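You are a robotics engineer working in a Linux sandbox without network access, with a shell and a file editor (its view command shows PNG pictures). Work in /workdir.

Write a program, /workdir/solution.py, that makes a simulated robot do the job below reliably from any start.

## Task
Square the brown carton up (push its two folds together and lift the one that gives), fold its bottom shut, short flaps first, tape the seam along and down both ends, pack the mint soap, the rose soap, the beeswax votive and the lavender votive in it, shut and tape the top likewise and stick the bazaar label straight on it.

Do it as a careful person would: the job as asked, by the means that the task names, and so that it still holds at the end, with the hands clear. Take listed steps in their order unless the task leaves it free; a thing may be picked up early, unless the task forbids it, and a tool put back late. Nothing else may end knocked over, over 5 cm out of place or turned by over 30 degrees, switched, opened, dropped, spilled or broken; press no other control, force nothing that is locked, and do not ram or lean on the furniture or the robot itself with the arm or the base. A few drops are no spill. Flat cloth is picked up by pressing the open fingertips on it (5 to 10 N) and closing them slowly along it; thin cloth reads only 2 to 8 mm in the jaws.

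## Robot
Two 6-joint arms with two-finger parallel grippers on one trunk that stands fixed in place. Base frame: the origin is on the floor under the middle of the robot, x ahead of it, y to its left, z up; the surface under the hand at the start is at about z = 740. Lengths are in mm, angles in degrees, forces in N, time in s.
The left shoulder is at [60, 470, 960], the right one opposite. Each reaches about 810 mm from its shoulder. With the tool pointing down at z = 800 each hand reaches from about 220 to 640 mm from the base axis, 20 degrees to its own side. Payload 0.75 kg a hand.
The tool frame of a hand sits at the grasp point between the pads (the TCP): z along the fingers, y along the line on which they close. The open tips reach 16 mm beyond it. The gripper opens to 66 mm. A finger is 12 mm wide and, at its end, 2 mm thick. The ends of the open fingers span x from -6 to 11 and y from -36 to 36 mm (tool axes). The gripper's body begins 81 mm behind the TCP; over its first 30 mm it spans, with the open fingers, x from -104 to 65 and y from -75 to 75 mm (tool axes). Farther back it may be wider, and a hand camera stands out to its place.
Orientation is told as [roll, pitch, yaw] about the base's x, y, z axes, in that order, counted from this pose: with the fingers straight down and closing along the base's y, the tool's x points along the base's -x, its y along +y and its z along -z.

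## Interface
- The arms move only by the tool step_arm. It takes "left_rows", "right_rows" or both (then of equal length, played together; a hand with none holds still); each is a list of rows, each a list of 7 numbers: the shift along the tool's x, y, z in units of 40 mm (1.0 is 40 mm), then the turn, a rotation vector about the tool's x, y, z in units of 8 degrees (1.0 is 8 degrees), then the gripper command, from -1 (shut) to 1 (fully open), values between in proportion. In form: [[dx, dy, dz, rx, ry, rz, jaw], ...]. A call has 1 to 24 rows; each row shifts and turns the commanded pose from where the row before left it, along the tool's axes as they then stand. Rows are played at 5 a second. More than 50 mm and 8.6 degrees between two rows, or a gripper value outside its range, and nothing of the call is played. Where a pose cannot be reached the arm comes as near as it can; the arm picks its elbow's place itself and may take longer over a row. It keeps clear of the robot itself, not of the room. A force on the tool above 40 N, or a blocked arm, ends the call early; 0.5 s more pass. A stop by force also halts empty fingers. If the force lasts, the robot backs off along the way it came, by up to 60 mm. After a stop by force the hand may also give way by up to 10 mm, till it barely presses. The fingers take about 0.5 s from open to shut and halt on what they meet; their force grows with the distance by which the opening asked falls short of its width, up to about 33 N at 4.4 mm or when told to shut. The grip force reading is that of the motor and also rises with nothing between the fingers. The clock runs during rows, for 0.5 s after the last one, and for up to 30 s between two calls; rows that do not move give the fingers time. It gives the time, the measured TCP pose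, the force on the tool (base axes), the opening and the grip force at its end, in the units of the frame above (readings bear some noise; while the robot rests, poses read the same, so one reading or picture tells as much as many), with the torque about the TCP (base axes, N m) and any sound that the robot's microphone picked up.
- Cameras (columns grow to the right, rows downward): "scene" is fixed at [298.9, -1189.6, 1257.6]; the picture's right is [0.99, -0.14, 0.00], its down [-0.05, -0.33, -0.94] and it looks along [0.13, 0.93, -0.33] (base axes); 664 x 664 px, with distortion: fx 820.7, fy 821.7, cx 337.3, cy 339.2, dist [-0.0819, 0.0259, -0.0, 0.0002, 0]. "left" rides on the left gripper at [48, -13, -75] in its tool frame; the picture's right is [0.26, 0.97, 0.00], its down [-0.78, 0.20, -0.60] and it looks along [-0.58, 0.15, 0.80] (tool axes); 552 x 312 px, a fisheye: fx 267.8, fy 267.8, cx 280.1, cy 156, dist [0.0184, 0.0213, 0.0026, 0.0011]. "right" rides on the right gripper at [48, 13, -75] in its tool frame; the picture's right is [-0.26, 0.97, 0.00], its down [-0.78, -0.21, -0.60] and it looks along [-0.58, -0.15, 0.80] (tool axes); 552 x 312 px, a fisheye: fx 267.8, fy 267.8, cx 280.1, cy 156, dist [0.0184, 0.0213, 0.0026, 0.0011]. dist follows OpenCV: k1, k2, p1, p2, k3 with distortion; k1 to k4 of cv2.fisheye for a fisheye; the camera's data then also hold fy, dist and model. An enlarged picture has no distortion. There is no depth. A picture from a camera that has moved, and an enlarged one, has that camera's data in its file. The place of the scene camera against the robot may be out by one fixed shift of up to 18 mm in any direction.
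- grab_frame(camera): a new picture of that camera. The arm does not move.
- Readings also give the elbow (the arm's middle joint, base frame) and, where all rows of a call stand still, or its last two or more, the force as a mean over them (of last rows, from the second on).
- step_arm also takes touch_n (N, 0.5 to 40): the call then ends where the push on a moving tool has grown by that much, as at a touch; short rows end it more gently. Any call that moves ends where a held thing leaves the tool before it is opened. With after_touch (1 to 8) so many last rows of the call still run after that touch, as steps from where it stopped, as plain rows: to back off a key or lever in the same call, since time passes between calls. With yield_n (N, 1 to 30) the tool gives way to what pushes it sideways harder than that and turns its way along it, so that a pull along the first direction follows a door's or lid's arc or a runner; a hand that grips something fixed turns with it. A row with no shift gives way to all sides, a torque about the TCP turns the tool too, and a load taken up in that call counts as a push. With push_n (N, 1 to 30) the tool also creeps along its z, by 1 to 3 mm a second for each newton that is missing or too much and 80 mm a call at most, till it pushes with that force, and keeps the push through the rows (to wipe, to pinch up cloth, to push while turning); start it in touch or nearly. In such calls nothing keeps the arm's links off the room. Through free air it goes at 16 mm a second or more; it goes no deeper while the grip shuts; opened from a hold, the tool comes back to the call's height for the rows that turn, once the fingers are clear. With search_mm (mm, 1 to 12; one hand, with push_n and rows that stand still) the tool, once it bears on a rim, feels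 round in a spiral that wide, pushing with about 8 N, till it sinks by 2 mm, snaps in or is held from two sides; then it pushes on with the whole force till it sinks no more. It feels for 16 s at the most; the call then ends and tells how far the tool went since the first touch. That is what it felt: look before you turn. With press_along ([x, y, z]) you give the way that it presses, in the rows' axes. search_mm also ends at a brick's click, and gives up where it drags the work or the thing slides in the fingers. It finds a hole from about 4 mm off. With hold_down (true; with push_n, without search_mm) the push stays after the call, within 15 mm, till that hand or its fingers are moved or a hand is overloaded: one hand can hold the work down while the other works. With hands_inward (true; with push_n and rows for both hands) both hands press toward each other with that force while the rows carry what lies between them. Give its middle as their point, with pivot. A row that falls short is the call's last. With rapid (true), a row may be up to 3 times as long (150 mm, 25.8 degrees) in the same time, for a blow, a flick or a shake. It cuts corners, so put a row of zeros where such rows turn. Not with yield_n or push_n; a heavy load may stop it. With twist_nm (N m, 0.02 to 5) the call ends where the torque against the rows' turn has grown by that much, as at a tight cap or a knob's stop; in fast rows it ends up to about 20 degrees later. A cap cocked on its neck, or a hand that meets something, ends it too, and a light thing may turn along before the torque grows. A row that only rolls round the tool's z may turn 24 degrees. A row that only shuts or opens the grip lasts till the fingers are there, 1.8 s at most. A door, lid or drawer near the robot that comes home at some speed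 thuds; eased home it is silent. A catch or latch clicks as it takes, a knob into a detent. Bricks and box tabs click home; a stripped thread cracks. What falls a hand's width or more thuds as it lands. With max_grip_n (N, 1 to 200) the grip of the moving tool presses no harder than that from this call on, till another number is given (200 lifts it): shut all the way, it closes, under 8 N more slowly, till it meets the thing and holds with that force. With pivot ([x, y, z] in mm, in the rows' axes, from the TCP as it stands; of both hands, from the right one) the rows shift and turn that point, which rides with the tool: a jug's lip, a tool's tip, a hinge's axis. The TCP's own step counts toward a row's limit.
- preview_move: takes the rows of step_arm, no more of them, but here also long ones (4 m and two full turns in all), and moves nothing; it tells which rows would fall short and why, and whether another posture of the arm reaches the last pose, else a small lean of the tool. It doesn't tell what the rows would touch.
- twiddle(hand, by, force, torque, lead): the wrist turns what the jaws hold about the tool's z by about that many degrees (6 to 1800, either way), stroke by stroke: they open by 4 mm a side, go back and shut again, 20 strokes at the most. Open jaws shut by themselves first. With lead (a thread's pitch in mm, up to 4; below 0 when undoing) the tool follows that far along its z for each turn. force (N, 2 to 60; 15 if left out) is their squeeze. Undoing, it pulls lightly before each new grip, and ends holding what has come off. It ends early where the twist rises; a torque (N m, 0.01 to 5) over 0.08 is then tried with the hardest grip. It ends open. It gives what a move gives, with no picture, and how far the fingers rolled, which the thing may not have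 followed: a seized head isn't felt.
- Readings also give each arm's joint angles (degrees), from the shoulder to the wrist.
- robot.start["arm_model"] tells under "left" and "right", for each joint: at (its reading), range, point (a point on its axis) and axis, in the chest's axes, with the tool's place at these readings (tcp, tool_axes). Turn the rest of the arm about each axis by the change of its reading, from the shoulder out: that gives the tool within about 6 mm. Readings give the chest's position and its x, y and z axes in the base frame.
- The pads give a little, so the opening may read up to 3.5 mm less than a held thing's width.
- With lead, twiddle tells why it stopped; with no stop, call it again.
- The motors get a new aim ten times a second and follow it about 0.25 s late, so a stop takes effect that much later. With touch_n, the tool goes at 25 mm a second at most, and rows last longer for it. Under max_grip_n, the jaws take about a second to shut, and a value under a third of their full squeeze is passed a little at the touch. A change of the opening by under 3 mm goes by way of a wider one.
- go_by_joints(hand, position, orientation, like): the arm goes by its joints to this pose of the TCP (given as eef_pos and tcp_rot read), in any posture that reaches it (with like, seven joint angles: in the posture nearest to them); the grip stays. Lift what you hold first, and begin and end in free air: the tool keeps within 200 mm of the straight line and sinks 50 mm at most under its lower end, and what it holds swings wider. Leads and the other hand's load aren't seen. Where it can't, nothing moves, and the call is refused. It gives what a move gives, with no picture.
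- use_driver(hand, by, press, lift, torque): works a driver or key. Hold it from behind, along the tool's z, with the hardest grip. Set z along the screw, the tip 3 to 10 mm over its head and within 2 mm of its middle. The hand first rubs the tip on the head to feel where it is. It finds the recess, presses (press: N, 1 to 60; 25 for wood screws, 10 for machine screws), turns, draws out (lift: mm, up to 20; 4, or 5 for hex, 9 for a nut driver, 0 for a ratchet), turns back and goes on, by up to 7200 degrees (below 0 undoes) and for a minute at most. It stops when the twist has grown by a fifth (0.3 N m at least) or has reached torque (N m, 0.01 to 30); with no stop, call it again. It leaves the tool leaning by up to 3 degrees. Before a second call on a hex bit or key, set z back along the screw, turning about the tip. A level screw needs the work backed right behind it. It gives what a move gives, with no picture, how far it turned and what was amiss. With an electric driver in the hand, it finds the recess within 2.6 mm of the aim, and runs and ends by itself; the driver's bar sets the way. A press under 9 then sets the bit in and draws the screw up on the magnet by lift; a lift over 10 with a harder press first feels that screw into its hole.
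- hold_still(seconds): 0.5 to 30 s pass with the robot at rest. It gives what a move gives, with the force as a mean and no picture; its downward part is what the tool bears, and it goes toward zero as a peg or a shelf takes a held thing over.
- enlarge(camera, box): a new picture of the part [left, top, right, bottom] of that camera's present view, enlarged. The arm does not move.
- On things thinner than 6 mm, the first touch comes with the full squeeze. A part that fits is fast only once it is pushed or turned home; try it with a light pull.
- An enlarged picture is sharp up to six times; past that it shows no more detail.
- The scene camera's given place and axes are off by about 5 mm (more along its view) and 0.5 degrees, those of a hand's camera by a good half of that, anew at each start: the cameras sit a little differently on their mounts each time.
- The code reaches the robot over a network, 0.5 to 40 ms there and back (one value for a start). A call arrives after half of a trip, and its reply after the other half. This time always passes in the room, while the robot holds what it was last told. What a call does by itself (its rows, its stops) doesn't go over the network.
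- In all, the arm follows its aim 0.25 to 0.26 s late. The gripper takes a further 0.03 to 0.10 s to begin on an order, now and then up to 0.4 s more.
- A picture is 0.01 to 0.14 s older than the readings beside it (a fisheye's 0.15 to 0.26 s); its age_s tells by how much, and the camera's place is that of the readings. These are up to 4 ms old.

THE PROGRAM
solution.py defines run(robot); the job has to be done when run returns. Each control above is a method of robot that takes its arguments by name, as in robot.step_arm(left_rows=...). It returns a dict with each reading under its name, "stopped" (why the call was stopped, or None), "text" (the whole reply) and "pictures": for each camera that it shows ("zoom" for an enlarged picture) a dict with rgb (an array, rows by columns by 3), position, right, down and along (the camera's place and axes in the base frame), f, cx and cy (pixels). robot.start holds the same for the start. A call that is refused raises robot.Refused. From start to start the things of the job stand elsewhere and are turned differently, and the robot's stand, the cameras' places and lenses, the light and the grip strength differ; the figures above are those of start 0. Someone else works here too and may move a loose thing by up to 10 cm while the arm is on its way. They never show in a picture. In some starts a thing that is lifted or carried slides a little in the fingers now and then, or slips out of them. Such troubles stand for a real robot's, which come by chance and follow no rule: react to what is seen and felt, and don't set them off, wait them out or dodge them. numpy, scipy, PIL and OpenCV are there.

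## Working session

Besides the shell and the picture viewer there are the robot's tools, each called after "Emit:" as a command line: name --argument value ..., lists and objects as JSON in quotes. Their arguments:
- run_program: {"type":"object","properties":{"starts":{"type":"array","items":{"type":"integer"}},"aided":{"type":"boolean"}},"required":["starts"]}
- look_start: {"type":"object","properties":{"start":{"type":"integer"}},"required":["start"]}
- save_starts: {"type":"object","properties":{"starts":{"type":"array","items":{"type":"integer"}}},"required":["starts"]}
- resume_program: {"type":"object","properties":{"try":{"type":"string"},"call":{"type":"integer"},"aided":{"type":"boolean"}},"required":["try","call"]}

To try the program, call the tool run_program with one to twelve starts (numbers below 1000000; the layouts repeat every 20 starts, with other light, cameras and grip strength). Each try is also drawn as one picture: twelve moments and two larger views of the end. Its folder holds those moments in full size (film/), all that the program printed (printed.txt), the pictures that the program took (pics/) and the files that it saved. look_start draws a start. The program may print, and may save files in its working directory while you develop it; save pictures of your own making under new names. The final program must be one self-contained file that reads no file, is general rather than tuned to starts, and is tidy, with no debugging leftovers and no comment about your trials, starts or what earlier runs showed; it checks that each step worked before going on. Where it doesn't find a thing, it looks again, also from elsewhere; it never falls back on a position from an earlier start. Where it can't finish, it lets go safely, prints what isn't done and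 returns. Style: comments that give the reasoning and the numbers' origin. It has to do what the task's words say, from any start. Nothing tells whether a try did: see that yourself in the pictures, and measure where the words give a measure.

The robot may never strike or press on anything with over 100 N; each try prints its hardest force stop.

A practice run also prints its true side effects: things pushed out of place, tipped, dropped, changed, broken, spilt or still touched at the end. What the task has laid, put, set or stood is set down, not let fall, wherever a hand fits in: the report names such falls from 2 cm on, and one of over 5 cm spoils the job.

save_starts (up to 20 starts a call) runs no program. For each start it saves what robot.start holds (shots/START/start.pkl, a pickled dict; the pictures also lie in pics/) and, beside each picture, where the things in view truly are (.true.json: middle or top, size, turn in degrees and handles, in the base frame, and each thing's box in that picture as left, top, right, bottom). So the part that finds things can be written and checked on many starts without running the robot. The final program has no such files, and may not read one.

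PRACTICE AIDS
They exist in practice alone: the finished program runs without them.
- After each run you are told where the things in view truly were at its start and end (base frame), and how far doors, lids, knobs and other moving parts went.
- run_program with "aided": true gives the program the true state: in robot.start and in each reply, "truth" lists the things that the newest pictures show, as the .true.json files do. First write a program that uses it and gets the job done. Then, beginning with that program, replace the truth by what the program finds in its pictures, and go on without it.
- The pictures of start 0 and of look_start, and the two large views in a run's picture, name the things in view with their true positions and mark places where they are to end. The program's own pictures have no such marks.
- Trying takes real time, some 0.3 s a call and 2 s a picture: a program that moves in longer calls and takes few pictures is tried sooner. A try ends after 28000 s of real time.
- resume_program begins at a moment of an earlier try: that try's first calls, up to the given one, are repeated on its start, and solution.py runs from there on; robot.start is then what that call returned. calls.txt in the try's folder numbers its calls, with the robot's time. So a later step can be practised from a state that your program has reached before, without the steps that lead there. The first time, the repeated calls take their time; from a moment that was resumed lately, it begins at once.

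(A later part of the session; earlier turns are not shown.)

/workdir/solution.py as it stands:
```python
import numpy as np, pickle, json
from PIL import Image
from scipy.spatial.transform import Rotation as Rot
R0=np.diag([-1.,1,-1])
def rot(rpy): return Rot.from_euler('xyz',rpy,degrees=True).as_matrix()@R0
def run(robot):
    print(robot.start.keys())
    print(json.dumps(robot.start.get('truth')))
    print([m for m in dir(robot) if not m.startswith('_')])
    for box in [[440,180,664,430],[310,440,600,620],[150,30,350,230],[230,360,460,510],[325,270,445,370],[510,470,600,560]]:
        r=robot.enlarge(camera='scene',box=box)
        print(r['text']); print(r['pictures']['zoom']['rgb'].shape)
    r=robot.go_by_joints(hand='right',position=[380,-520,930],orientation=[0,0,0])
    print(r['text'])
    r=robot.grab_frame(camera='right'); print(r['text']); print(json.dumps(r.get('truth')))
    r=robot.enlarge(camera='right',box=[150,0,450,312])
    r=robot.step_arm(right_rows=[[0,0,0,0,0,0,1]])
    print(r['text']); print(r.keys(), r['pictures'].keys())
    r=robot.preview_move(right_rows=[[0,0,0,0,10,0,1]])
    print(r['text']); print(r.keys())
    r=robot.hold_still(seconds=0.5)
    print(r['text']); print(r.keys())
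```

View /workdir/pics/a.png

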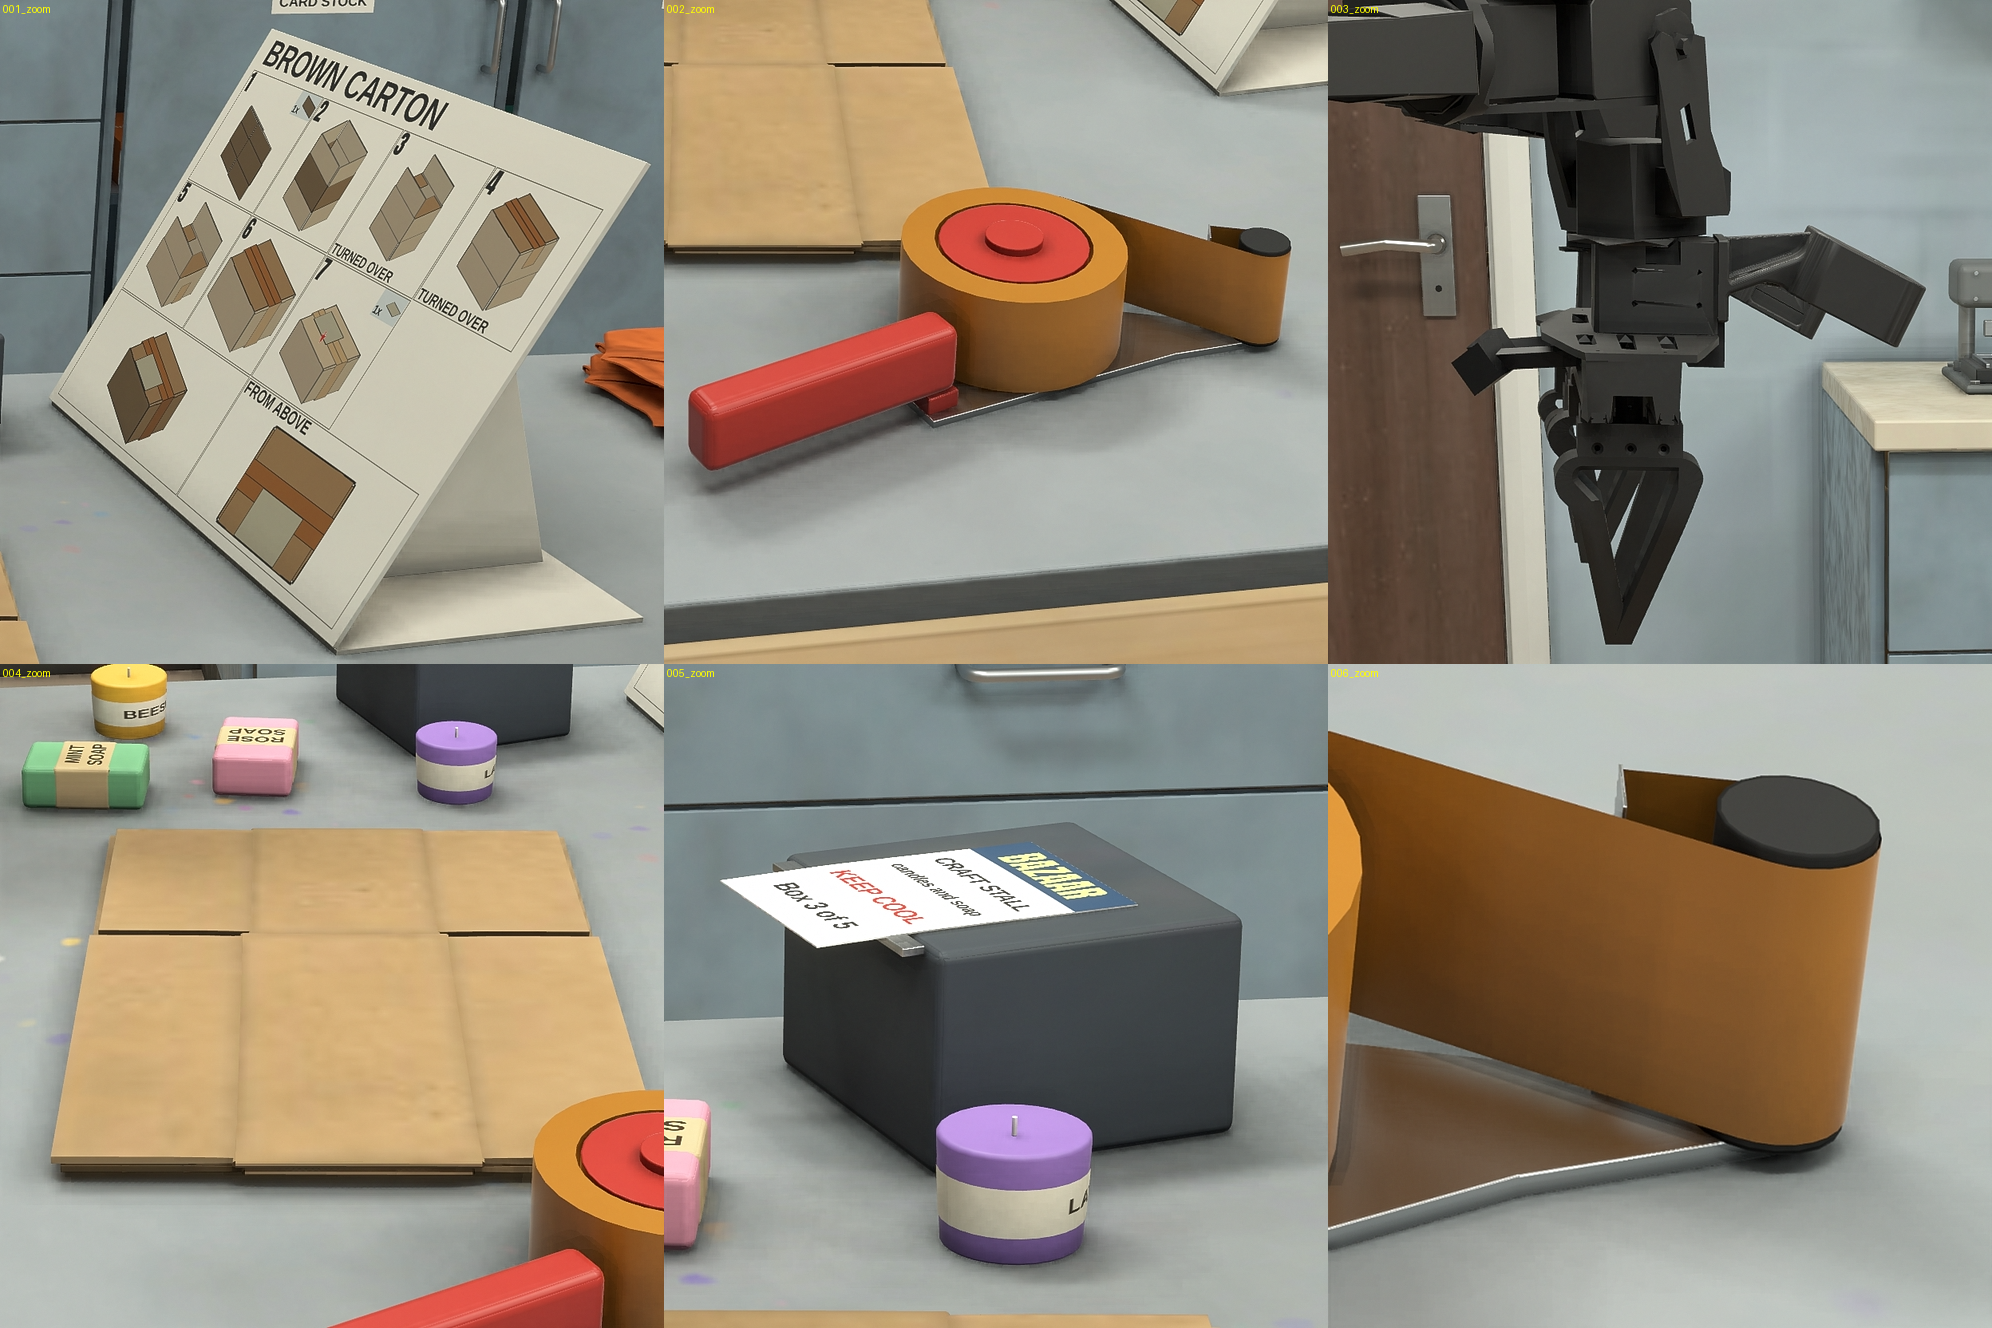

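View /workdir/pics/b.png

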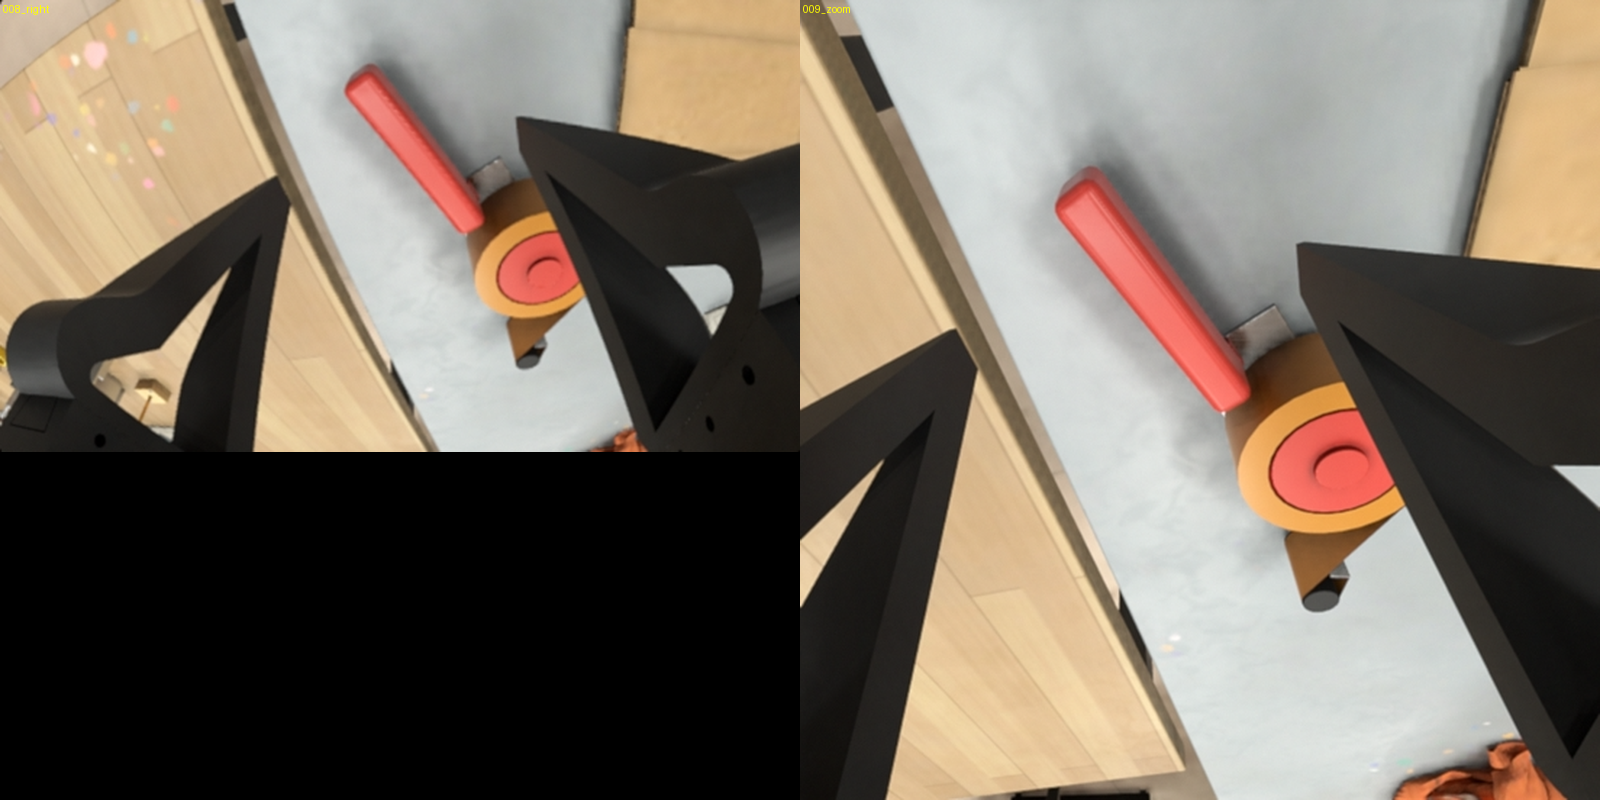

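```bash
cd /workdir; mkdir -p src; cat > src/kin.py <<'EOF'
import math
import numpy as np
import cv2
from scipy.spatial.transform import Rotation as Rot

X, Y, Z = np.eye(3)
DOWN = np.diag([-1.0, 1.0, -1.0])      # the tool's axes at roll = pitch = yaw = 0
SIDE = {"left": 1.0, "right": -1.0}


def vec(*a):
    return np.array(a, float)


def unit(v):
    v = np.asarray(v, float)
    return v / np.linalg.norm(v)


def turn(axis, deg):
    return Rot.from_rotvec(unit(axis) * math.radians(deg)).as_matrix()


def rotvec(R):
    return np.degrees(Rot.from_matrix(R).as_rotvec())


def from_rotvec(v):
    return Rot.from_rotvec(np.radians(v)).as_matrix()


def from_rpy(rpy):
    return Rot.from_euler("xyz", rpy, degrees=True).as_matrix() @ DOWN


def to_rpy(R):
    return Rot.from_matrix(R @ DOWN).as_euler("xyz", degrees=True)


def heading(deg):
    return vec(math.cos(math.radians(deg)), math.sin(math.radians(deg)), 0)


def azimuth(v):
    return math.degrees(math.atan2(v[1], v[0]))


def wrap(deg, period=360.0):
    return (deg + period / 2) % period - period / 2


def aim(az, lean, roll=0.0):
    """Tool axes with the fingers leaning from straight down toward azimuth az, then rolled."""
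    return turn(Z, az) @ turn(Y, -lean) @ DOWN @ turn(Z, roll)


def axes(z, y):
    """Tool axes from the fingers' direction and, as near as can be, the closing line."""
    z = unit(z)
    y = unit(y - z * np.dot(y, z))
    return np.column_stack([np.cross(y, z), y, z])


# Link lengths and joint ranges as arm_model gives them.
UPPER, UPPER_BEND, FORE, HAND = math.hypot(60, 300), math.degrees(math.atan2(60, 300)), 300.0, 199.8
Q_LOW, Q_HIGH = vec(-175, -104, 2, -175, -105, -175), vec(175, 70, 178, 175, 126, 175)


def shoulder(hand):
    return vec(60, 470 * SIDE[hand], 960)


def links(hand, q):
    """Points on, and directions of, the six joint axes; and the tool's pose."""
    s = -SIDE[hand]
    R1 = turn(Z, s * q[0])
    R2 = R1 @ turn(Y, q[1])
    elbow = shoulder(hand) + R2 @ vec(60, 0, 300)
    R3 = R2 @ turn(Y, q[2] - 90)
    wrist = elbow + R3 @ X * FORE
    R4 = R3 @ turn(X, s * q[3])
    R5 = R4 @ turn(Y, q[4])
    R = R5 @ turn(X, s * q[5]) @ turn(Y, -90) @ DOWN
    points = np.array([shoulder(hand), shoulder(hand), elbow, wrist, wrist, wrist])
    dirs = np.array([s * Z, R1 @ Y, R1 @ Y, s * R3 @ X, R4 @ Y, s * R5 @ X])
    return points, dirs, wrist + R[:, 2] * HAND, R


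def postures(hand, p, R):
    """Joint angles (elbow up, both ways of the wrist) for a tool pose; none if out of reach."""
    s = -SIDE[hand]
    w = p - R[:, 2] * HAND - shoulder(hand)
    d = np.linalg.norm(w)
    if not 60 < d < UPPER + FORE:
        return []
    rise = math.degrees(math.atan2(w[2], math.hypot(w[0], w[1])))
    at_shoulder = math.degrees(math.acos((UPPER ** 2 + d * d - FORE ** 2) / (2 * UPPER * d)))
    at_elbow = math.degrees(math.acos((UPPER ** 2 + FORE ** 2 - d * d) / (2 * UPPER * FORE)))
    q1, q2, q3 = azimuth(w), 90 - rise - at_shoulder - UPPER_BEND, 180 - at_elbow + UPPER_BEND
    M = (turn(Z, q1) @ turn(Y, q2 + q3 - 90)).T @ R @ DOWN @ turn(Y, 90)
    b = math.degrees(math.acos(np.clip(M[0, 0], -1, 1)))
    a, c = math.degrees(math.atan2(M[1, 0], -M[2, 0])), math.degrees(math.atan2(M[0, 1], M[0, 2]))
    return [vec(s * q1, q2, q3, s * a, b, s * c),
            vec(s * q1, q2, q3, s * wrap(a + 180), -b, s * wrap(c + 180))]
EOF
cat > src/dev0.py <<'EOF'


class Bot:
    def __init__(s, robot):
        s.robot = robot; s.r = robot.start; s.truth = {}
        s.n = 0
        s.note(s.r)
        s.cmd = {h: s.pose(h) for h in SIDE}
        s.jaw = {h: s.r[h + "_opening"] / 33 - 1 for h in SIDE}
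    def note(s, r):
        if 'left_eef_pos' in r: s.r = r
        for t in r.get('truth') or []: s.truth[t['name']] = t
        return r
    def call(s, name, **k):
        s.n += 1
        return s.note(getattr(s.robot, name)(**k))
    def pose(s, h):
        return np.array(s.r[h + "_eef_pos"], float), from_rpy(s.r[h + "_tcp_rot"])
    def q(s, h):
        return np.delete(np.array(s.r[h + "_joint angles"]), 2)
    def force(s, h):
        return np.array(s.r.get(h + "_mean force", s.r[h + "_wrist_force"]))
    def show(s, tag=''):
        out = f"[{s.n}] {tag} t={s.r['t']}"
        for h in SIDE:
            p, R = s.pose(h)
            out += f"\n   {h[0]} p={p.round(1)} e={(p - s.cmd[h][0]).round(1)} er={rotvec(R @ s.cmd[h][1].T).round(1)} F={s.force(h).round(1)} T={s.r[h+'_torque']} o={s.r[h+'_opening']} g={s.r[h+'_gripper_force']} q={s.q(h).round(0)}"
        if s.r.get('stopped'): out += f"\n   STOP {s.r['stopped']}"
        for k in s.r:
            if 'sound' in k or 'hear' in k: out += f"\n   {k} {s.r[k]}"
        print(out)
    def joints(s, h, p, R, like=None):
        k = {} if like is None else dict(like=[float(x) for x in np.insert(like, 2, 0)])
        s.call('go_by_joints', hand=h, position=[float(x) for x in p], orientation=[float(x) for x in to_rpy(R)], **k)
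        s.cmd[h] = (np.array(p, float), R)
    def play(s, paths, **opt):
        """paths: hand -> list of (p, R, jaw), one a row"""
        n = max(len(v) for v in paths.values())
        paths = {h: list(v) + [v[-1]] * (n - len(v)) for h, v in paths.items()}
        for i in range(0, n, 24):
            rows = {}
            for h, v in paths.items():
                p0, R0 = s.cmd[h]; rr = []
                for p, R, j in v[i:i + 24]:
                    rr.append([float(x) for x in (*(R0.T @ (p - p0) / 40), *(rotvec(R0.T @ R) / 8), j)])
                    p0, R0 = p, R
                rows[h + '_rows'] = rr; s.cmd[h] = (p0, R0); s.jaw[h] = j
            r = s.call('step_arm', **rows, **opt)
            if r['stopped']:
                return r
        return r
    def line(s, h, way, speed=120., spin=35.):
        p0, R0 = s.cmd[h]; j0 = s.jaw[h]; out = []
        for w in way:
            p = p0 if w[0] is None else np.array(w[0], float)
            R = R0 if len(w) < 2 or w[1] is None else w[1]
            j = j0 if len(w) < 3 else w[2]
            rv = rotvec(R0.T @ R)
            n = max(1, math.ceil(np.linalg.norm(p - p0) / speed * 5), math.ceil(np.linalg.norm(rv) / spin * 5))
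            out += [(p0 + (p - p0) * k / n, R0 @ from_rotvec(rv * k / n), j) for k in range(1, n + 1)]
            p0, R0, j0 = p, R, j
        return out
    def move(s, h, *way, speed=120., **opt):
        return s.play({h: s.line(h, way, speed)}, **opt)
    def both(s, L, R, speed=120., **opt):
        return s.play({'left': s.line('left', L, speed), 'right': s.line('right', R, speed)}, **opt)
    def look(s, cam='scene', box=None):
        r = s.call('grab_frame', camera=cam) if box is None else s.call('enlarge', camera=cam, box=box)
        return r['pictures'][cam if box is None else 'zoom']
    def carton(s):
        print('   carton:', {n.replace('brown carton ', ''): t['now'] for n, t in s.truth.items() if 'now' in t}, s.truth.get('brown carton'))

np.set_printoptions(suppress=True, linewidth=200)
EOF
cat > exp.py <<'EOF'
def run(robot):
    b=Bot(robot)
    b.show('start')
    for h in SIDE:
        print(links(h,b.q(h))[2], postures(h,*b.pose(h)))
    b.move('right',([420,-300,900],aim(60,30))); b.show()
    b.move('right',([420,-300,900],)); b.show()
    b.move('right',([420,-300,905],)); b.show()
    b.move('right',([420,-300,910],)); b.show()
    b.move('right',([420,-300,900],)); b.show()
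    b.move('right',([425,-300,900],)); b.show()
    b.move('right',([420,-300,900],)); b.show()
    b.move('right',([520,-100,950],aim(20,50,60))); b.show()
    b.look('right')
    b.move('right',([560,-160,1000],aim(0,10))); b.show()
    b.look('right')
    b.look('right',[130,0,442,312])
    b.move('right',([420,-300,900],aim(60,30))); b.show()
    b.move('right',([380,-420,800],aim(90,30))); b.show()
    b.move('right',([380,-420,735],),touch_n=4); b.show('touch'); print(b.r['text'])
    for i in range(4):
        b.move('right',(b.cmd['right'][0]-Z*3,)); b.show()
    b.move('right',(b.cmd['right'][0]+Z*50,)); b.show()
EOF
cat > mk.sh <<'EOF'
#!/bin/bash
cat "$@" > solution.py; python3 -m py_compile solution.py && echo ok
EOF
chmod +x mk.sh; ./mk.sh src/kin.py src/dev0.py exp.py
```

```text
ok
```

Emit:
run_program --starts '[0]'

```text
start 0: the program crashed; ended at 0 s after 1 calls; force stops 0; side effects: none; picture: runs/003_start0/film.png
truly, at the start (base frame, mm): mint soap middle [352.0, 87.0, 753.0], turned 80.0 degrees; brown carton inside top [429.0, -99.0, 818.0], turned -97.0 degrees; rose soap middle [454.0, 107.0, 753.0], turned 168.0 degrees; beeswax votive middle [385.0, 200.0, 758.0], turned 64.0 degrees; lavender votive middle [567.0, 69.0, 758.0], turned 111.0 degrees; bazaar label middle [561.0, 187.0, 815.0], turned -75.0 degrees; brown carton back bottom flap middle [366.0, -242.0, 751.0], turned to 0.0 degrees (shut 90.0, open 0.0); brown carton front bottom flap middle [385.0, -93.0, 742.0], turned to 0.0 degrees (shut 90.0, open 0.0); brown carton left bottom flap middle [393.0, -59.0, 748.0], turned to 0.0 degrees (shut 90.0, open 0.0); brown carton right bottom flap middle [365.0, -277.0, 744.0], turned to -0.0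 degrees (shut 90.0, open 0.0); brown carton back wall middle [454.0, -253.0, 751.0], turned to 178.0 degrees (shut 90.0, open 0.0); brown carton left wall middle [477.0, -70.0, 748.0], turned to 2.0 degrees (shut 90.0, open 0.0); brown carton right wall middle [449.0, -288.0, 744.0], turned to 2.0 degrees (shut 90.0, open 0.0); label feeder middle [586.0, 194.0, 777.0], turned -75.0 degrees; brown carton back top flap middle [542.0, -265.0, 751.0], turned to 0.0 degrees (shut 90.0, open 0.0); brown carton left top flap middle [562.0, -81.0, 748.0], turned to 0.0 degrees (shut 90.0, open 0.0)
truly, at the end (base frame, mm): mint soap middle [352.0, 87.0, 753.0], turned 80.0 degrees; brown carton inside top [429.0, -99.0, 818.0], turned -97.0 degrees; rose soap middle [454.0, 107.0, 753.0], turned 168.0 degrees; beeswax votive middle [385.0, 200.0, 758.0], turned 64.0 degrees; lavender votive middle [567.0, 69.0, 758.0], turned 111.0 degrees; bazaar label middle [561.0, 187.0, 815.0], turned -75.0 degrees; brown carton back bottom flap middle [366.0, -242.0, 751.0], turned to 0.0 degrees (shut 90.0, open 0.0); brown carton front bottom flap middle [385.0, -93.0, 742.0], turned to 0.0 degrees (shut 90.0, open 0.0); brown carton left bottom flap middle [393.0, -59.0, 748.0], turned to 0.0 degrees (shut 90.0, open 0.0); brown carton right bottom flap middle [365.0, -277.0, 744.0], turned to -0.0 degrees (shut 90.0, open 0.0); brown carton back wall middle [454.0, -253.0, 751.0], turned to 178.0 degrees (shut 90.0, open 0.0); brown carton left wall middle [477.0, -70.0, 748.0], turned to 2.0 degrees (shut 90.0, open 0.0); brown carton right wall middle [449.0, -288.0, 744.0], turned to 2.0 degrees (shut 90.0, open 0.0); label feeder middle [586.0, 194.0, 777.0], turned -75.0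 degrees; brown carton back top flap middle [542.0, -265.0, 751.0], turned to 0.0 degrees (shut 90.0, open 0.0); brown carton left top flap middle [562.0, -81.0, 748.0], turned to 0.0 degrees (shut 90.0, open 0.0)
truly, parts that move: brown carton back bottom flap turns from 90 (shut) to 0 (open) degrees: 0 at the start, 0 to 0 on the way, 0 at the end; brown carton front bottom flap turns from 90 (shut) to 0 (open) degrees: 0 at the start, 0 to 0 on the way, 0 at the end; brown carton left bottom flap turns from 90 (shut) to 0 (open) degrees: 0 at the start, 0 to 0 on the way, 0 at the end; brown carton right bottom flap turns from 90 (shut) to 0 (open) degrees: -0 at the start, -0 to -0 on the way, -0 at the end; brown carton back wall turns from 90 (shut) to 0 (open) degrees: 178 at the start, 178 to 178 on the way, 178 at the end; brown carton left wall turns from 90 (shut) to 0 (open) degrees: 2 at the start, 2 to 2 on the way, 2 at the end; brown carton right wall turns from 90 (shut) to 0 (open) degrees: 2 at the start, 2 to 2 on the way, 2 at the end; brown carton back top flap turns from 90 (shut) to 0 (open) degrees: 0 at the start, 0 to 0 on the way, 0 at the end
[0] start t=0.0
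   l p=[ 314.8  159.9 1028.4] e=[0. 0. 0.] er=[0. 0. 0.] F=[ 0.1 -0.2 -0.7] T=[-0.04, -0.01, -0.01] o=66.0 g=0.2 q=[51.  9. 85.  0. 87. 50.]
   r p=[ 320.1 -148.8 1052.6] e=[0. 0. 0.] er=[0. 0. 0.] F=[-0.2 -1.3  0.1] T=[0.05, -0.01, -0.04] o=66.1 g=0.1 q=[51. 11. 77. -0. 93. 51.]
[ 314.77055809  159.28850913 1028.67198745] [array([50.55095308,  8.74530295, 84.92634748,  0.08067613, 87.17303841, 50.44323853]), array([  50.55095308,    8.74530295,   84.92634748, -179.91932387,  -87.17303841, -129.55676147])]
[ 320.70944092 -148.60415376 1052.28066591] [array([51.02666448, 11.06237639, 77.12974245, -0.05463074, 92.66637266, 50.82147751]), array([  51.02666448,   11.06237639,   77.12974245,  179.94536926,  -92.66637266, -129.17852249])]
Traceback (most recent call last):
  File "solution.py", line 183, in run
    b.move('right',([420,-300,900],aim(60,30))); b.show()
    ~~~~~~^^^^^^^^^^^^^^^^^^^^^^^^^^^^^^^^^^^^^
  File "solution.py", line 168, in move
    return s.play({h: s.line(h, way, speed)}, **opt)
           ~~~~~~^^^^^^^^^^^^^^^^^^^^^^^^^^^^^^^^^^^
  File "solution.py", line 152, in play
    r = s.call('step_arm', **rows, **opt)
  File "solution.py", line 120, in call
    return s.note(getattr(s.robot, name)(**k))
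                  ~~~~~~~~~~~~~~~~~~~~~~^^^^^
Refused: 1.003030303030303 is not a number from -1 to 1
```

```bash
cd /workdir; head -c 7000 $(ls -d runs/* | tail -1)/printed.txt | grep -v '^   l '; ls $(ls -d runs/* | tail -1)/pics
```

```text
[0] start t=0.0
   r p=[ 320.1 -148.8 1052.6] e=[0. 0. 0.] er=[0. 0. 0.] F=[-0.2 -1.3  0.1] T=[0.05, -0.01, -0.04] o=66.1 g=0.1 q=[51. 11. 77. -0. 93. 51.]
[ 314.77055809  159.28850913 1028.67198745] [array([50.55095308,  8.74530295, 84.92634748,  0.08067613, 87.17303841, 50.44323853]), array([  50.55095308,    8.74530295,   84.92634748, -179.91932387,  -87.17303841, -129.55676147])]
[ 320.70944092 -148.60415376 1052.28066591] [array([51.02666448, 11.06237639, 77.12974245, -0.05463074, 92.66637266, 50.82147751]), array([  51.02666448,   11.06237639,   77.12974245,  179.94536926,  -92.66637266, -129.17852249])]
Traceback (most recent call last):
  File "solution.py", line 183, in run
    b.move('right',([420,-300,900],aim(60,30))); b.show()
    ~~~~~~^^^^^^^^^^^^^^^^^^^^^^^^^^^^^^^^^^^^^
  File "solution.py", line 168, in move
    return s.play({h: s.line(h, way, speed)}, **opt)
           ~~~~~~^^^^^^^^^^^^^^^^^^^^^^^^^^^^^^^^^^^
  File "solution.py", line 152, in play
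    r = s.call('step_arm', **rows, **opt)
  File "solution.py", line 120, in call
    return s.note(getattr(s.robot, name)(**k))
                  ~~~~~~~~~~~~~~~~~~~~~~^^^^^
Refused: 1.003030303030303 is not a number from -1 to 1
000_left.json
000_left.png
000_right.json
000_right.png
000_scene.json
000_scene.png
```

```bash
cd /workdir; sed -i 's|s.jaw = {h: s.r\[h + "_opening"\] / 33 - 1 for h in SIDE}|s.jaw = {h: float(np.clip(s.r[h + "_opening"] / 33 - 1, -1, 1)) for h in SIDE}|' src/dev0.py
python3 - <<'EOF'
s=open('src/dev0.py').read()
s=s.replace("def show(s, tag=''):","def show(s, tag='', hands=SIDE):").replace("""        for h in SIDE:
            p, R = s.pose(h)
            out +=""","""        for h in hands:
            p, R = s.pose(h)
            out +=""")
s=s.replace("        print(out)\n","        print(out, file=LOG, flush=True)\n").replace("s.truth.get('brown carton'))","s.truth.get('brown carton'), file=LOG, flush=True)")
s+="LOG = open('log.txt', 'w')\ndef log(*a): print(*a, file=LOG, flush=True)\n"
open('src/dev0.py','w').write(s)
e=open('exp.py').read().replace("b.show()","b.show('',['right'])").replace("print(","log(")
open('exp.py','w').write(e)
EOF
./mk.sh src/kin.py src/dev0.py exp.py
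```

```text
ok
```

Emit:
run_program --starts '[0]'

```text
start 0: the program ran to its end; ended at 25 s after 20 calls; force stops 1, the hardest at 40 N; side effects: none; picture: runs/004_start0/film.png
truly, at the start (base frame, mm): mint soap middle [352.0, 87.0, 753.0], turned 80.0 degrees; brown carton inside top [429.0, -99.0, 818.0], turned -97.0 degrees; rose soap middle [454.0, 107.0, 753.0], turned 168.0 degrees; beeswax votive middle [385.0, 200.0, 758.0], turned 64.0 degrees; lavender votive middle [567.0, 69.0, 758.0], turned 111.0 degrees; bazaar label middle [561.0, 187.0, 815.0], turned -75.0 degrees; brown carton back bottom flap middle [366.0, -242.0, 751.0], turned to 0.0 degrees (shut 90.0, open 0.0); brown carton front bottom flap middle [385.0, -93.0, 742.0], turned to 0.0 degrees (shut 90.0, open 0.0); brown carton left bottom flap middle [393.0, -59.0, 748.0], turned to 0.0 degrees (shut 90.0, open 0.0); brown carton right bottom flap middle [365.0, -277.0, 744.0], turned to -0.0 degrees (shut 90.0, open 0.0); brown carton back wall middle [454.0, -253.0, 751.0], turned to 178.0 degrees (shut 90.0, open 0.0); brown carton left wall middle [477.0, -70.0, 748.0], turned to 2.0 degrees (shut 90.0, open 0.0); brown carton right wall middle [449.0, -288.0, 744.0], turned to 2.0 degrees (shut 90.0, open 0.0); label feeder middle [586.0, 194.0, 777.0], turned -75.0 degrees; brown carton back top flap middle [542.0, -265.0, 751.0], turned to 0.0 degrees (shut 90.0, open 0.0); brown carton left top flap middle [562.0, -81.0, 748.0], turned to 0.0 degrees (shut 90.0, open 0.0)
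truly, at the end (base frame, mm): mint soap middle [352.0, 87.0, 753.0], turned 80.0 degrees; brown carton inside top [429.0, -99.0, 818.0], turned -97.0 degrees; rose soap middle [454.0, 107.0, 753.0], turned 168.0 degrees; beeswax votive middle [385.0, 200.0, 758.0], turned 64.0 degrees; lavender votive middle [567.0, 69.0, 758.0], turned 111.0 degrees; bazaar label middle [561.0, 187.0, 815.0], turned -75.0 degrees; brown carton right bottom flap middle [365.0, -277.0, 744.0], turned to -0.0 degrees (shut 90.0, open 0.0); brown carton right wall middle [449.0, -288.0, 744.0], turned to 2.0 degrees (shut 90.0, open 0.0); red tape gun middle [516.0, -468.0, 769.0], turned 22.0 degrees; brown carton back bottom flap middle [366.0, -242.0, 751.0], turned to 0.0 degrees (shut 90.0, open 0.0); brown carton back wall middle [454.0, -253.0, 751.0], turned to 178.0 degrees (shut 90.0, open 0.0); brown carton right top flap middle [533.0, -299.0, 744.0], turned to -0.0 degrees (shut 90.0, open 0.0); brown carton back top flap middle [542.0, -265.0, 751.0], turned to 0.0 degrees (shut 90.0, open 0.0); brown carton front bottom flap middle [385.0, -93.0, 742.0], turned to 0.0 degrees (shut 90.0, open 0.0); brown carton front top flap middle [561.0, -116.0, 742.0], turned to 0.0 degrees (shut 90.0, open 0.0); brown carton left bottom flap middle [393.0, -59.0, 748.0], turned to 0.0 degrees (shut 90.0, open 0.0)
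truly, parts that move: brown carton back bottom flap turns from 90 (shut) to 0 (open) degrees: 0 at the start, 0 to 0 on the way, 0 at the end; brown carton front bottom flap turns from 90 (shut) to 0 (open) degrees: 0 at the start, 0 to 0 on the way, 0 at the end; brown carton left bottom flap turns from 90 (shut) to 0 (open) degrees: 0 at the start, 0 to 0 on the way, 0 at the end; brown carton right bottom flap turns from 90 (shut) to 0 (open) degrees: -0 at the start, -0 to -0 on the way, -0 at the end; brown carton back wall turns from 90 (shut) to 0 (open) degrees: 178 at the start, 178 to 178 on the way, 178 at the end; brown carton left wall turns from 90 (shut) to 0 (open) degrees: 2 at the start, 2 to 2 on the way, 2 at the end; brown carton right wall turns from 90 (shut) to 0 (open) degrees: 2 at the start, 2 to 2 on the way, 2 at the end; brown carton back top flap turns from 90 (shut) to 0 (open) degrees: 0 at the start, 0 to 0 on the way, 0 at the end
```

```bash
cd /workdir; D=$(ls -d runs/* | tail -1); ls $D $D/pics; cat $D/log.txt | tail -n +6
```

```text
runs/004_start0:
calls.txt
film
film.png
log.txt
pics
printed.txt
solution.py

runs/004_start0/pics:
000_left.json
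000_left.png
000_right.json
000_right.png
000_scene.json
000_scene.png
011_right.json
011_right.png
013_right.json
013_right.png
014_zoom.json
014_zoom.png
[1]  t=2.8
   r p=[ 420.1 -296.9  905.1] e=[0.1 3.1 5.1] er=[ 0.5 -0.2  0.4] F=[0.3 0.2 3.3] T=[-0.05, 0.15, 0.16] o=66.1 g=0.0 q=[ 15.   4. 122.  37.  37. -72.]
[2]  t=3.5
   r p=[ 419.8 -296.7  904.8] e=[-0.2  3.3  4.8] er=[ 0.6 -0.1  0.3] F=[1.  0.4 3.8] T=[-0.07, 0.21, 0.18] o=66.1 g=0.0 q=[ 15.   4. 122.  37.  37. -72.]
[3]  t=4.3
   r p=[ 418.7 -297.8  904.2] e=[-1.3  2.2 -0.8] er=[0.5 0.3 0.2] F=[-1.7  1.1 -2.2] T=[0.05, -0.22, -0.16] o=66.1 g=0.1 q=[ 15.   4. 122.  37.  37. -71.]
[4]  t=5.0
   r p=[ 416.8 -298.6  903.6] e=[-3.2  1.4 -6.4] er=[0.3 1.1 0.1] F=[ 0.8  0.  -6. ] T=[0.06, -0.18, -0.15] o=66.1 g=0.2 q=[ 15.   4. 122.  36.  38. -70.]
[5]  t=5.8
   r p=[ 420.9 -297.3  904.6] e=[0.9 2.7 4.6] er=[ 0.6 -0.1  0.3] F=[ 0.3 -0.6  2.9] T=[-0.03, 0.18, 0.15] o=66.1 g=0.1 q=[ 15.   4. 122.  37.  37. -72.]
[6]  t=6.5
   r p=[ 422.3 -297.6  900.9] e=[-2.7  2.4  0.9] er=[0.5 0.2 0.2] F=[-6.8 -1.5  1. ] T=[-0.03, -0.06, -0.03] o=66.1 g=0.0 q=[ 15.   5. 122.  37.  37. -72.]
[7]  t=7.2
   r p=[ 420.1 -298.2  898.8] e=[ 0.1  1.8 -1.2] er=[0.3 0.6 0.2] F=[ 6.6  0.9 -1.3] T=[-0.02, 0.19, 0.14] o=66.1 g=0.1 q=[ 15.   5. 122.  37.  37. -72.]
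[8]  t=10.6
   r p=[ 518.  -100.2  950.7] e=[-2.  -0.2  0.7] er=[ 0.2  0.3 -0. ] F=[-6.2 -7.   1.6] T=[0.21, 0.06, 0.08] o=66.1 g=0.0 q=[ 45.  24.  92. -49.  25. 123.]
[10]  t=12.9
   r p=[ 559.7 -156.2 1001.2] e=[-0.3  3.8  1.2] er=[ 1.4 -0.6 -0.4] F=[-5.4 -3.4  0.7] T=[0.16, -0.05, 0.04] o=66.1 g=0.1 q=[ 34.  54.  15.  -5. 102.  33.]
[13]  t=15.7
   r p=[ 418.3 -293.8  891.9] e=[-1.7  6.2 -8.1] er=[ 0.8  0.2 -0.6] F=[ 7.9  2.2 -2.8] T=[-0.03, 0.21, 0.15] o=66.1 g=0.1 q=[ 16.   5. 124.  39.  34. -73.]
[14]  t=17.7
   r p=[ 377.4 -408.7  795. ] e=[-2.6 11.3 -5. ] er=[ 1.3 -0.6 -1.1] F=[-5.7  1.6  2.2] T=[-0.11, -0.11, -0.2] o=66.1 g=0.1 q=[  -8.   20.  128.   46.   46. -134.]
[15] touch t=20.1
   l p=[ 314.5  160.1 1029.2] e=[-0.3  0.2  0.8] er=[ 0.1  0.1 -0. ] F=[-2.6  3.6 -2.5] T=[-0.2, -0.18, 0.0] o=66.0 g=0.0 q=[51.  9. 85.  0. 88. 50.]
   r p=[ 377.  -409.6  758.5] e=[-3.  10.4 23.5] er=[ 1.8  0.1 -1.9] F=[-0.7 -2.   2.5] T=[0.06, 0.27, -0.07] o=66.1 g=0.0 q=[  -8.   27.  128.   52.   42. -140.]
   STOP stopped in row 3 (right hand): the force on the tool changed by as much as was asked; the commanded pose now lies on the row's line, as far along as the tool got
t: 20.1
left_eef_pos: [314.5, 160.1, 1029.2]
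left_tcp_rot: [0.7, 0.7, -0.1]
left_wrist_force: [-2.6, 3.6, -2.5]
left_torque: [-0.2, -0.18, 0.0]
left_opening: 66.0
left_gripper_force: 0.0
left_joint angles: [50.6, 8.9, 0.0, 84.6, 0.1, 87.5, 50.4]
left_elbow: [128.0, 390.0, 1247.0]
right_eef_pos: [377.0, -409.6, 758.5]
right_tcp_rot: [0.2, -31.8, 88.0]
right_wrist_force: [-0.7, -2.0, 2.5]
right_torque: [0.06, 0.27, -0.07]
right_opening: 66.1
right_gripper_force: 0.0
right_joint angles: [-8.1, 27.1, 0.0, 127.7, 51.5, 42.0, -140.5]
right_elbow: [246.8, -500.5, 1200.2]
right joints allow a turn about the tool's z of: [310.0, -30.0]
chest position: [0.0, 0.1, 960.0]
chest axes: [[1.0, 0.0, 0.0001], [0.0, 1.0, -0.0001], [-0.0001, 0.0001, 1.0]]
stopped in row 3 (right hand): the force on the tool changed by as much as was asked; the commanded pose now lies on the row's line, as far along as the tool got
[16]  t=20.9
   r p=[ 377.1 -409.6  758.5] e=[-2.9 10.4 26.5] er=[ 1.8  0.1 -1.8] F=[-5.9 -1.7  9.9] T=[0.17, 0.46, 0.05] o=66.1 g=0.1 q=[  -8.   27.  128.   51.   42. -140.]
[17]  t=21.6
   r p=[ 377.2 -409.7  758.4] e=[-2.8 10.3 29.4] er=[ 1.8  0.1 -1.8] F=[-8.6 -4.4 20.9] T=[-0.05, 0.83, 0.3] o=66.1 g=0.2 q=[  -8.   27.  128.   52.   42. -141.]
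[18]  t=22.4
   r p=[ 377.3 -410.   758.2] e=[-2.7 10.  32.2] er=[ 2.   0.2 -2.1] F=[-12.7  -5.   31.5] T=[-0.33, 1.09, 0.35] o=66.1 g=0.3 q=[  -8.   27.  128.   52.   42. -141.]
[19]  t=23.4
   r p=[ 376.8 -410.2  758.3] e=[-3.2  9.8 35.3] er=[ 2.2  0.8 -2.9] F=[-1.8  1.7  0.9] T=[-0.08, -0.05, -0.12] o=66.0 g=0.0 q=[  -8.   27.  128.   52.   42. -140.]
   STOP stopped in row 1 (right hand): the force on the tool passed its limit at 40 N (the readings are from after the stop); the commanded pose is now the measured one
[20]  t=24.5
   r p=[ 376.3 -410.6  803.1] e=[-3.7  9.4 30.1] er=[ 2.1  1.1 -2.3] F=[ 2.8 -1.2 -5.3] T=[-0.08, -0.15, -0.1] o=66.1 g=0.1 q=[  -8.   19.  128.   45.   48. -131.]
```

```bash
cd /workdir; cat > exp.py <<'EOF'
import pickle
def run(robot):
    b=Bot(robot); rng=np.random.default_rng(0); D=[]; P=[]
    def near(h,p,R,q): return min(postures(h,p,R),key=lambda a:np.abs(a-q).sum())
    def rec(tag):
        for h in SIDE:
            D.append((tag,h,near(h,*b.cmd[h],b.q(h)),near(h,*b.pose(h),b.q(h)),b.q(h),b.force(h),b.r[h+'_torque']))
    base=[((380,200,950),aim(-40,20),(400,-220,950),aim(40,20)),
          ((420,60,930),aim(-50,50),(420,-380,900),aim(20,5,-40)),
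          ((330,260,1050),aim(0,0),(400,-120,1000),aim(40,0,40))]
    for pl,Rl,pr,Rr in base:
        b.both([(pl,Rl)],[(pr,Rr)]); rec('go')
        q0={h:near(h,*b.cmd[h],b.q(h)) for h in SIDE}
        for k in range(14):
            amp=[4,4,2,2,1,1,4][k%7]
            path={}
            for h in SIDE:
                q=q0[h]+rng.uniform(-amp,amp,6)*vec(1,.7,.7,2,1.5,2)
                path[h]=[links(h,q)[2:]]
            b.both(path['left'],path['right'],speed=60 if k%2 else 150); rec('rnd')
            if k%5==0: b.call('hold_still',seconds=1.5); rec('hold')
    b.both([([330,260,1050],aim(0,0))],[([330,-260,1050],aim(0,0))])
    for h,p,R in [('right',(400,-200,1000),aim(0,-10)),('right',(400,-200,960),aim(0,-20,0)),('right',(400,-200,1000),aim(45,-15)),('right',(400,-300,980),aim(90,-5)),
                  ('right',(440,-260,950),aim(40,0,60)),('right',(400,-300,950),aim(90,10)),('right',(330,-400,1000),aim(0,0)),('left',(350,0,1000),aim(-70,10)),('left',(380,20,950),aim(-90,15)),('left',(330,30,950),aim(-50,10))]:
        b.move(h,(p,R,-1)); b.call('hold_still',seconds=.5); rec('pic')
        P.append((h,b.look(h),b.pose(h),b.q(h),b.look('scene')))
    pickle.dump((D,P),open('id.pkl','wb'))
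EOF
./mk.sh src/kin.py src/dev0.py exp.py
```

```text
ok
```

Emit:
run_program --starts '[0]'

```text
start 0: the program ran to its end; ended at 106 s after 95 calls; force stops 0; side effects: none; picture: runs/005_start0/film.png
truly, at the start (base frame, mm): mint soap middle [352.0, 87.0, 753.0], turned 80.0 degrees; brown carton inside top [429.0, -99.0, 818.0], turned -97.0 degrees; rose soap middle [454.0, 107.0, 753.0], turned 168.0 degrees; beeswax votive middle [385.0, 200.0, 758.0], turned 64.0 degrees; lavender votive middle [567.0, 69.0, 758.0], turned 111.0 degrees; bazaar label middle [561.0, 187.0, 815.0], turned -75.0 degrees; brown carton back bottom flap middle [366.0, -242.0, 751.0], turned to 0.0 degrees (shut 90.0, open 0.0); brown carton front bottom flap middle [385.0, -93.0, 742.0], turned to 0.0 degrees (shut 90.0, open 0.0); brown carton left bottom flap middle [393.0, -59.0, 748.0], turned to 0.0 degrees (shut 90.0, open 0.0); brown carton right bottom flap middle [365.0, -277.0, 744.0], turned to -0.0 degrees (shut 90.0, open 0.0); brown carton back wall middle [454.0, -253.0, 751.0], turned to 178.0 degrees (shut 90.0, open 0.0); brown carton left wall middle [477.0, -70.0, 748.0], turned to 2.0 degrees (shut 90.0, open 0.0); brown carton right wall middle [449.0, -288.0, 744.0], turned to 2.0 degrees (shut 90.0, open 0.0); label feeder middle [586.0, 194.0, 777.0], turned -75.0 degrees; brown carton back top flap middle [542.0, -265.0, 751.0], turned to 0.0 degrees (shut 90.0, open 0.0); brown carton left top flap middle [562.0, -81.0, 748.0], turned to 0.0 degrees (shut 90.0, open 0.0)
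truly, at the end (base frame, mm): mint soap middle [352.0, 87.0, 753.0], turned 80.0 degrees; brown carton inside top [429.0, -99.0, 818.0], turned -97.0 degrees; rose soap middle [454.0, 107.0, 753.0], turned 168.0 degrees; beeswax votive middle [385.0, 200.0, 758.0], turned 64.0 degrees; lavender votive middle [567.0, 69.0, 758.0], turned 111.0 degrees; bazaar label middle [561.0, 187.0, 815.0], turned -75.0 degrees; brown carton left bottom flap middle [393.0, -59.0, 748.0], turned to 0.0 degrees (shut 90.0, open 0.0); brown carton front bottom flap middle [385.0, -93.0, 742.0], turned to 0.0 degrees (shut 90.0, open 0.0); brown carton left wall middle [477.0, -70.0, 748.0], turned to 2.0 degrees (shut 90.0, open 0.0); brown carton right bottom flap middle [365.0, -277.0, 744.0], turned to -0.0 degrees (shut 90.0, open 0.0); brown carton back bottom flap middle [366.0, -242.0, 751.0], turned to 0.0 degrees (shut 90.0, open 0.0); brown carton right wall middle [449.0, -288.0, 744.0], turned to 2.0 degrees (shut 90.0, open 0.0); brown carton back wall middle [454.0, -253.0, 751.0], turned to 178.0 degrees (shut 90.0, open 0.0); red tape gun middle [516.0, -468.0, 769.0], turned 22.0 degrees; brown carton left top flap middle [562.0, -81.0, 748.0], turned to 0.0 degrees (shut 90.0, open 0.0); brown carton front top flap middle [561.0, -116.0, 742.0], turned to 0.0 degrees (shut 90.0, open 0.0)
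truly, parts that move: brown carton back bottom flap turns from 90 (shut) to 0 (open) degrees: 0 at the start, 0 to 0 on the way, 0 at the end; brown carton front bottom flap turns from 90 (shut) to 0 (open) degrees: 0 at the start, 0 to 0 on the way, 0 at the end; brown carton left bottom flap turns from 90 (shut) to 0 (open) degrees: 0 at the start, 0 to 0 on the way, 0 at the end; brown carton right bottom flap turns from 90 (shut) to 0 (open) degrees: -0 at the start, -0 to -0 on the way, -0 at the end; brown carton back wall turns from 90 (shut) to 0 (open) degrees: 178 at the start, 178 to 178 on the way, 178 at the end; brown carton left wall turns from 90 (shut) to 0 (open) degrees: 2 at the start, 2 to 2 on the way, 2 at the end; brown carton right wall turns from 90 (shut) to 0 (open) degrees: 2 at the start, 2 to 2 on the way, 2 at the end; brown carton back top flap turns from 90 (shut) to 0 (open) degrees: 0 at the start, 0 to 0 on the way, 0 at the end
```

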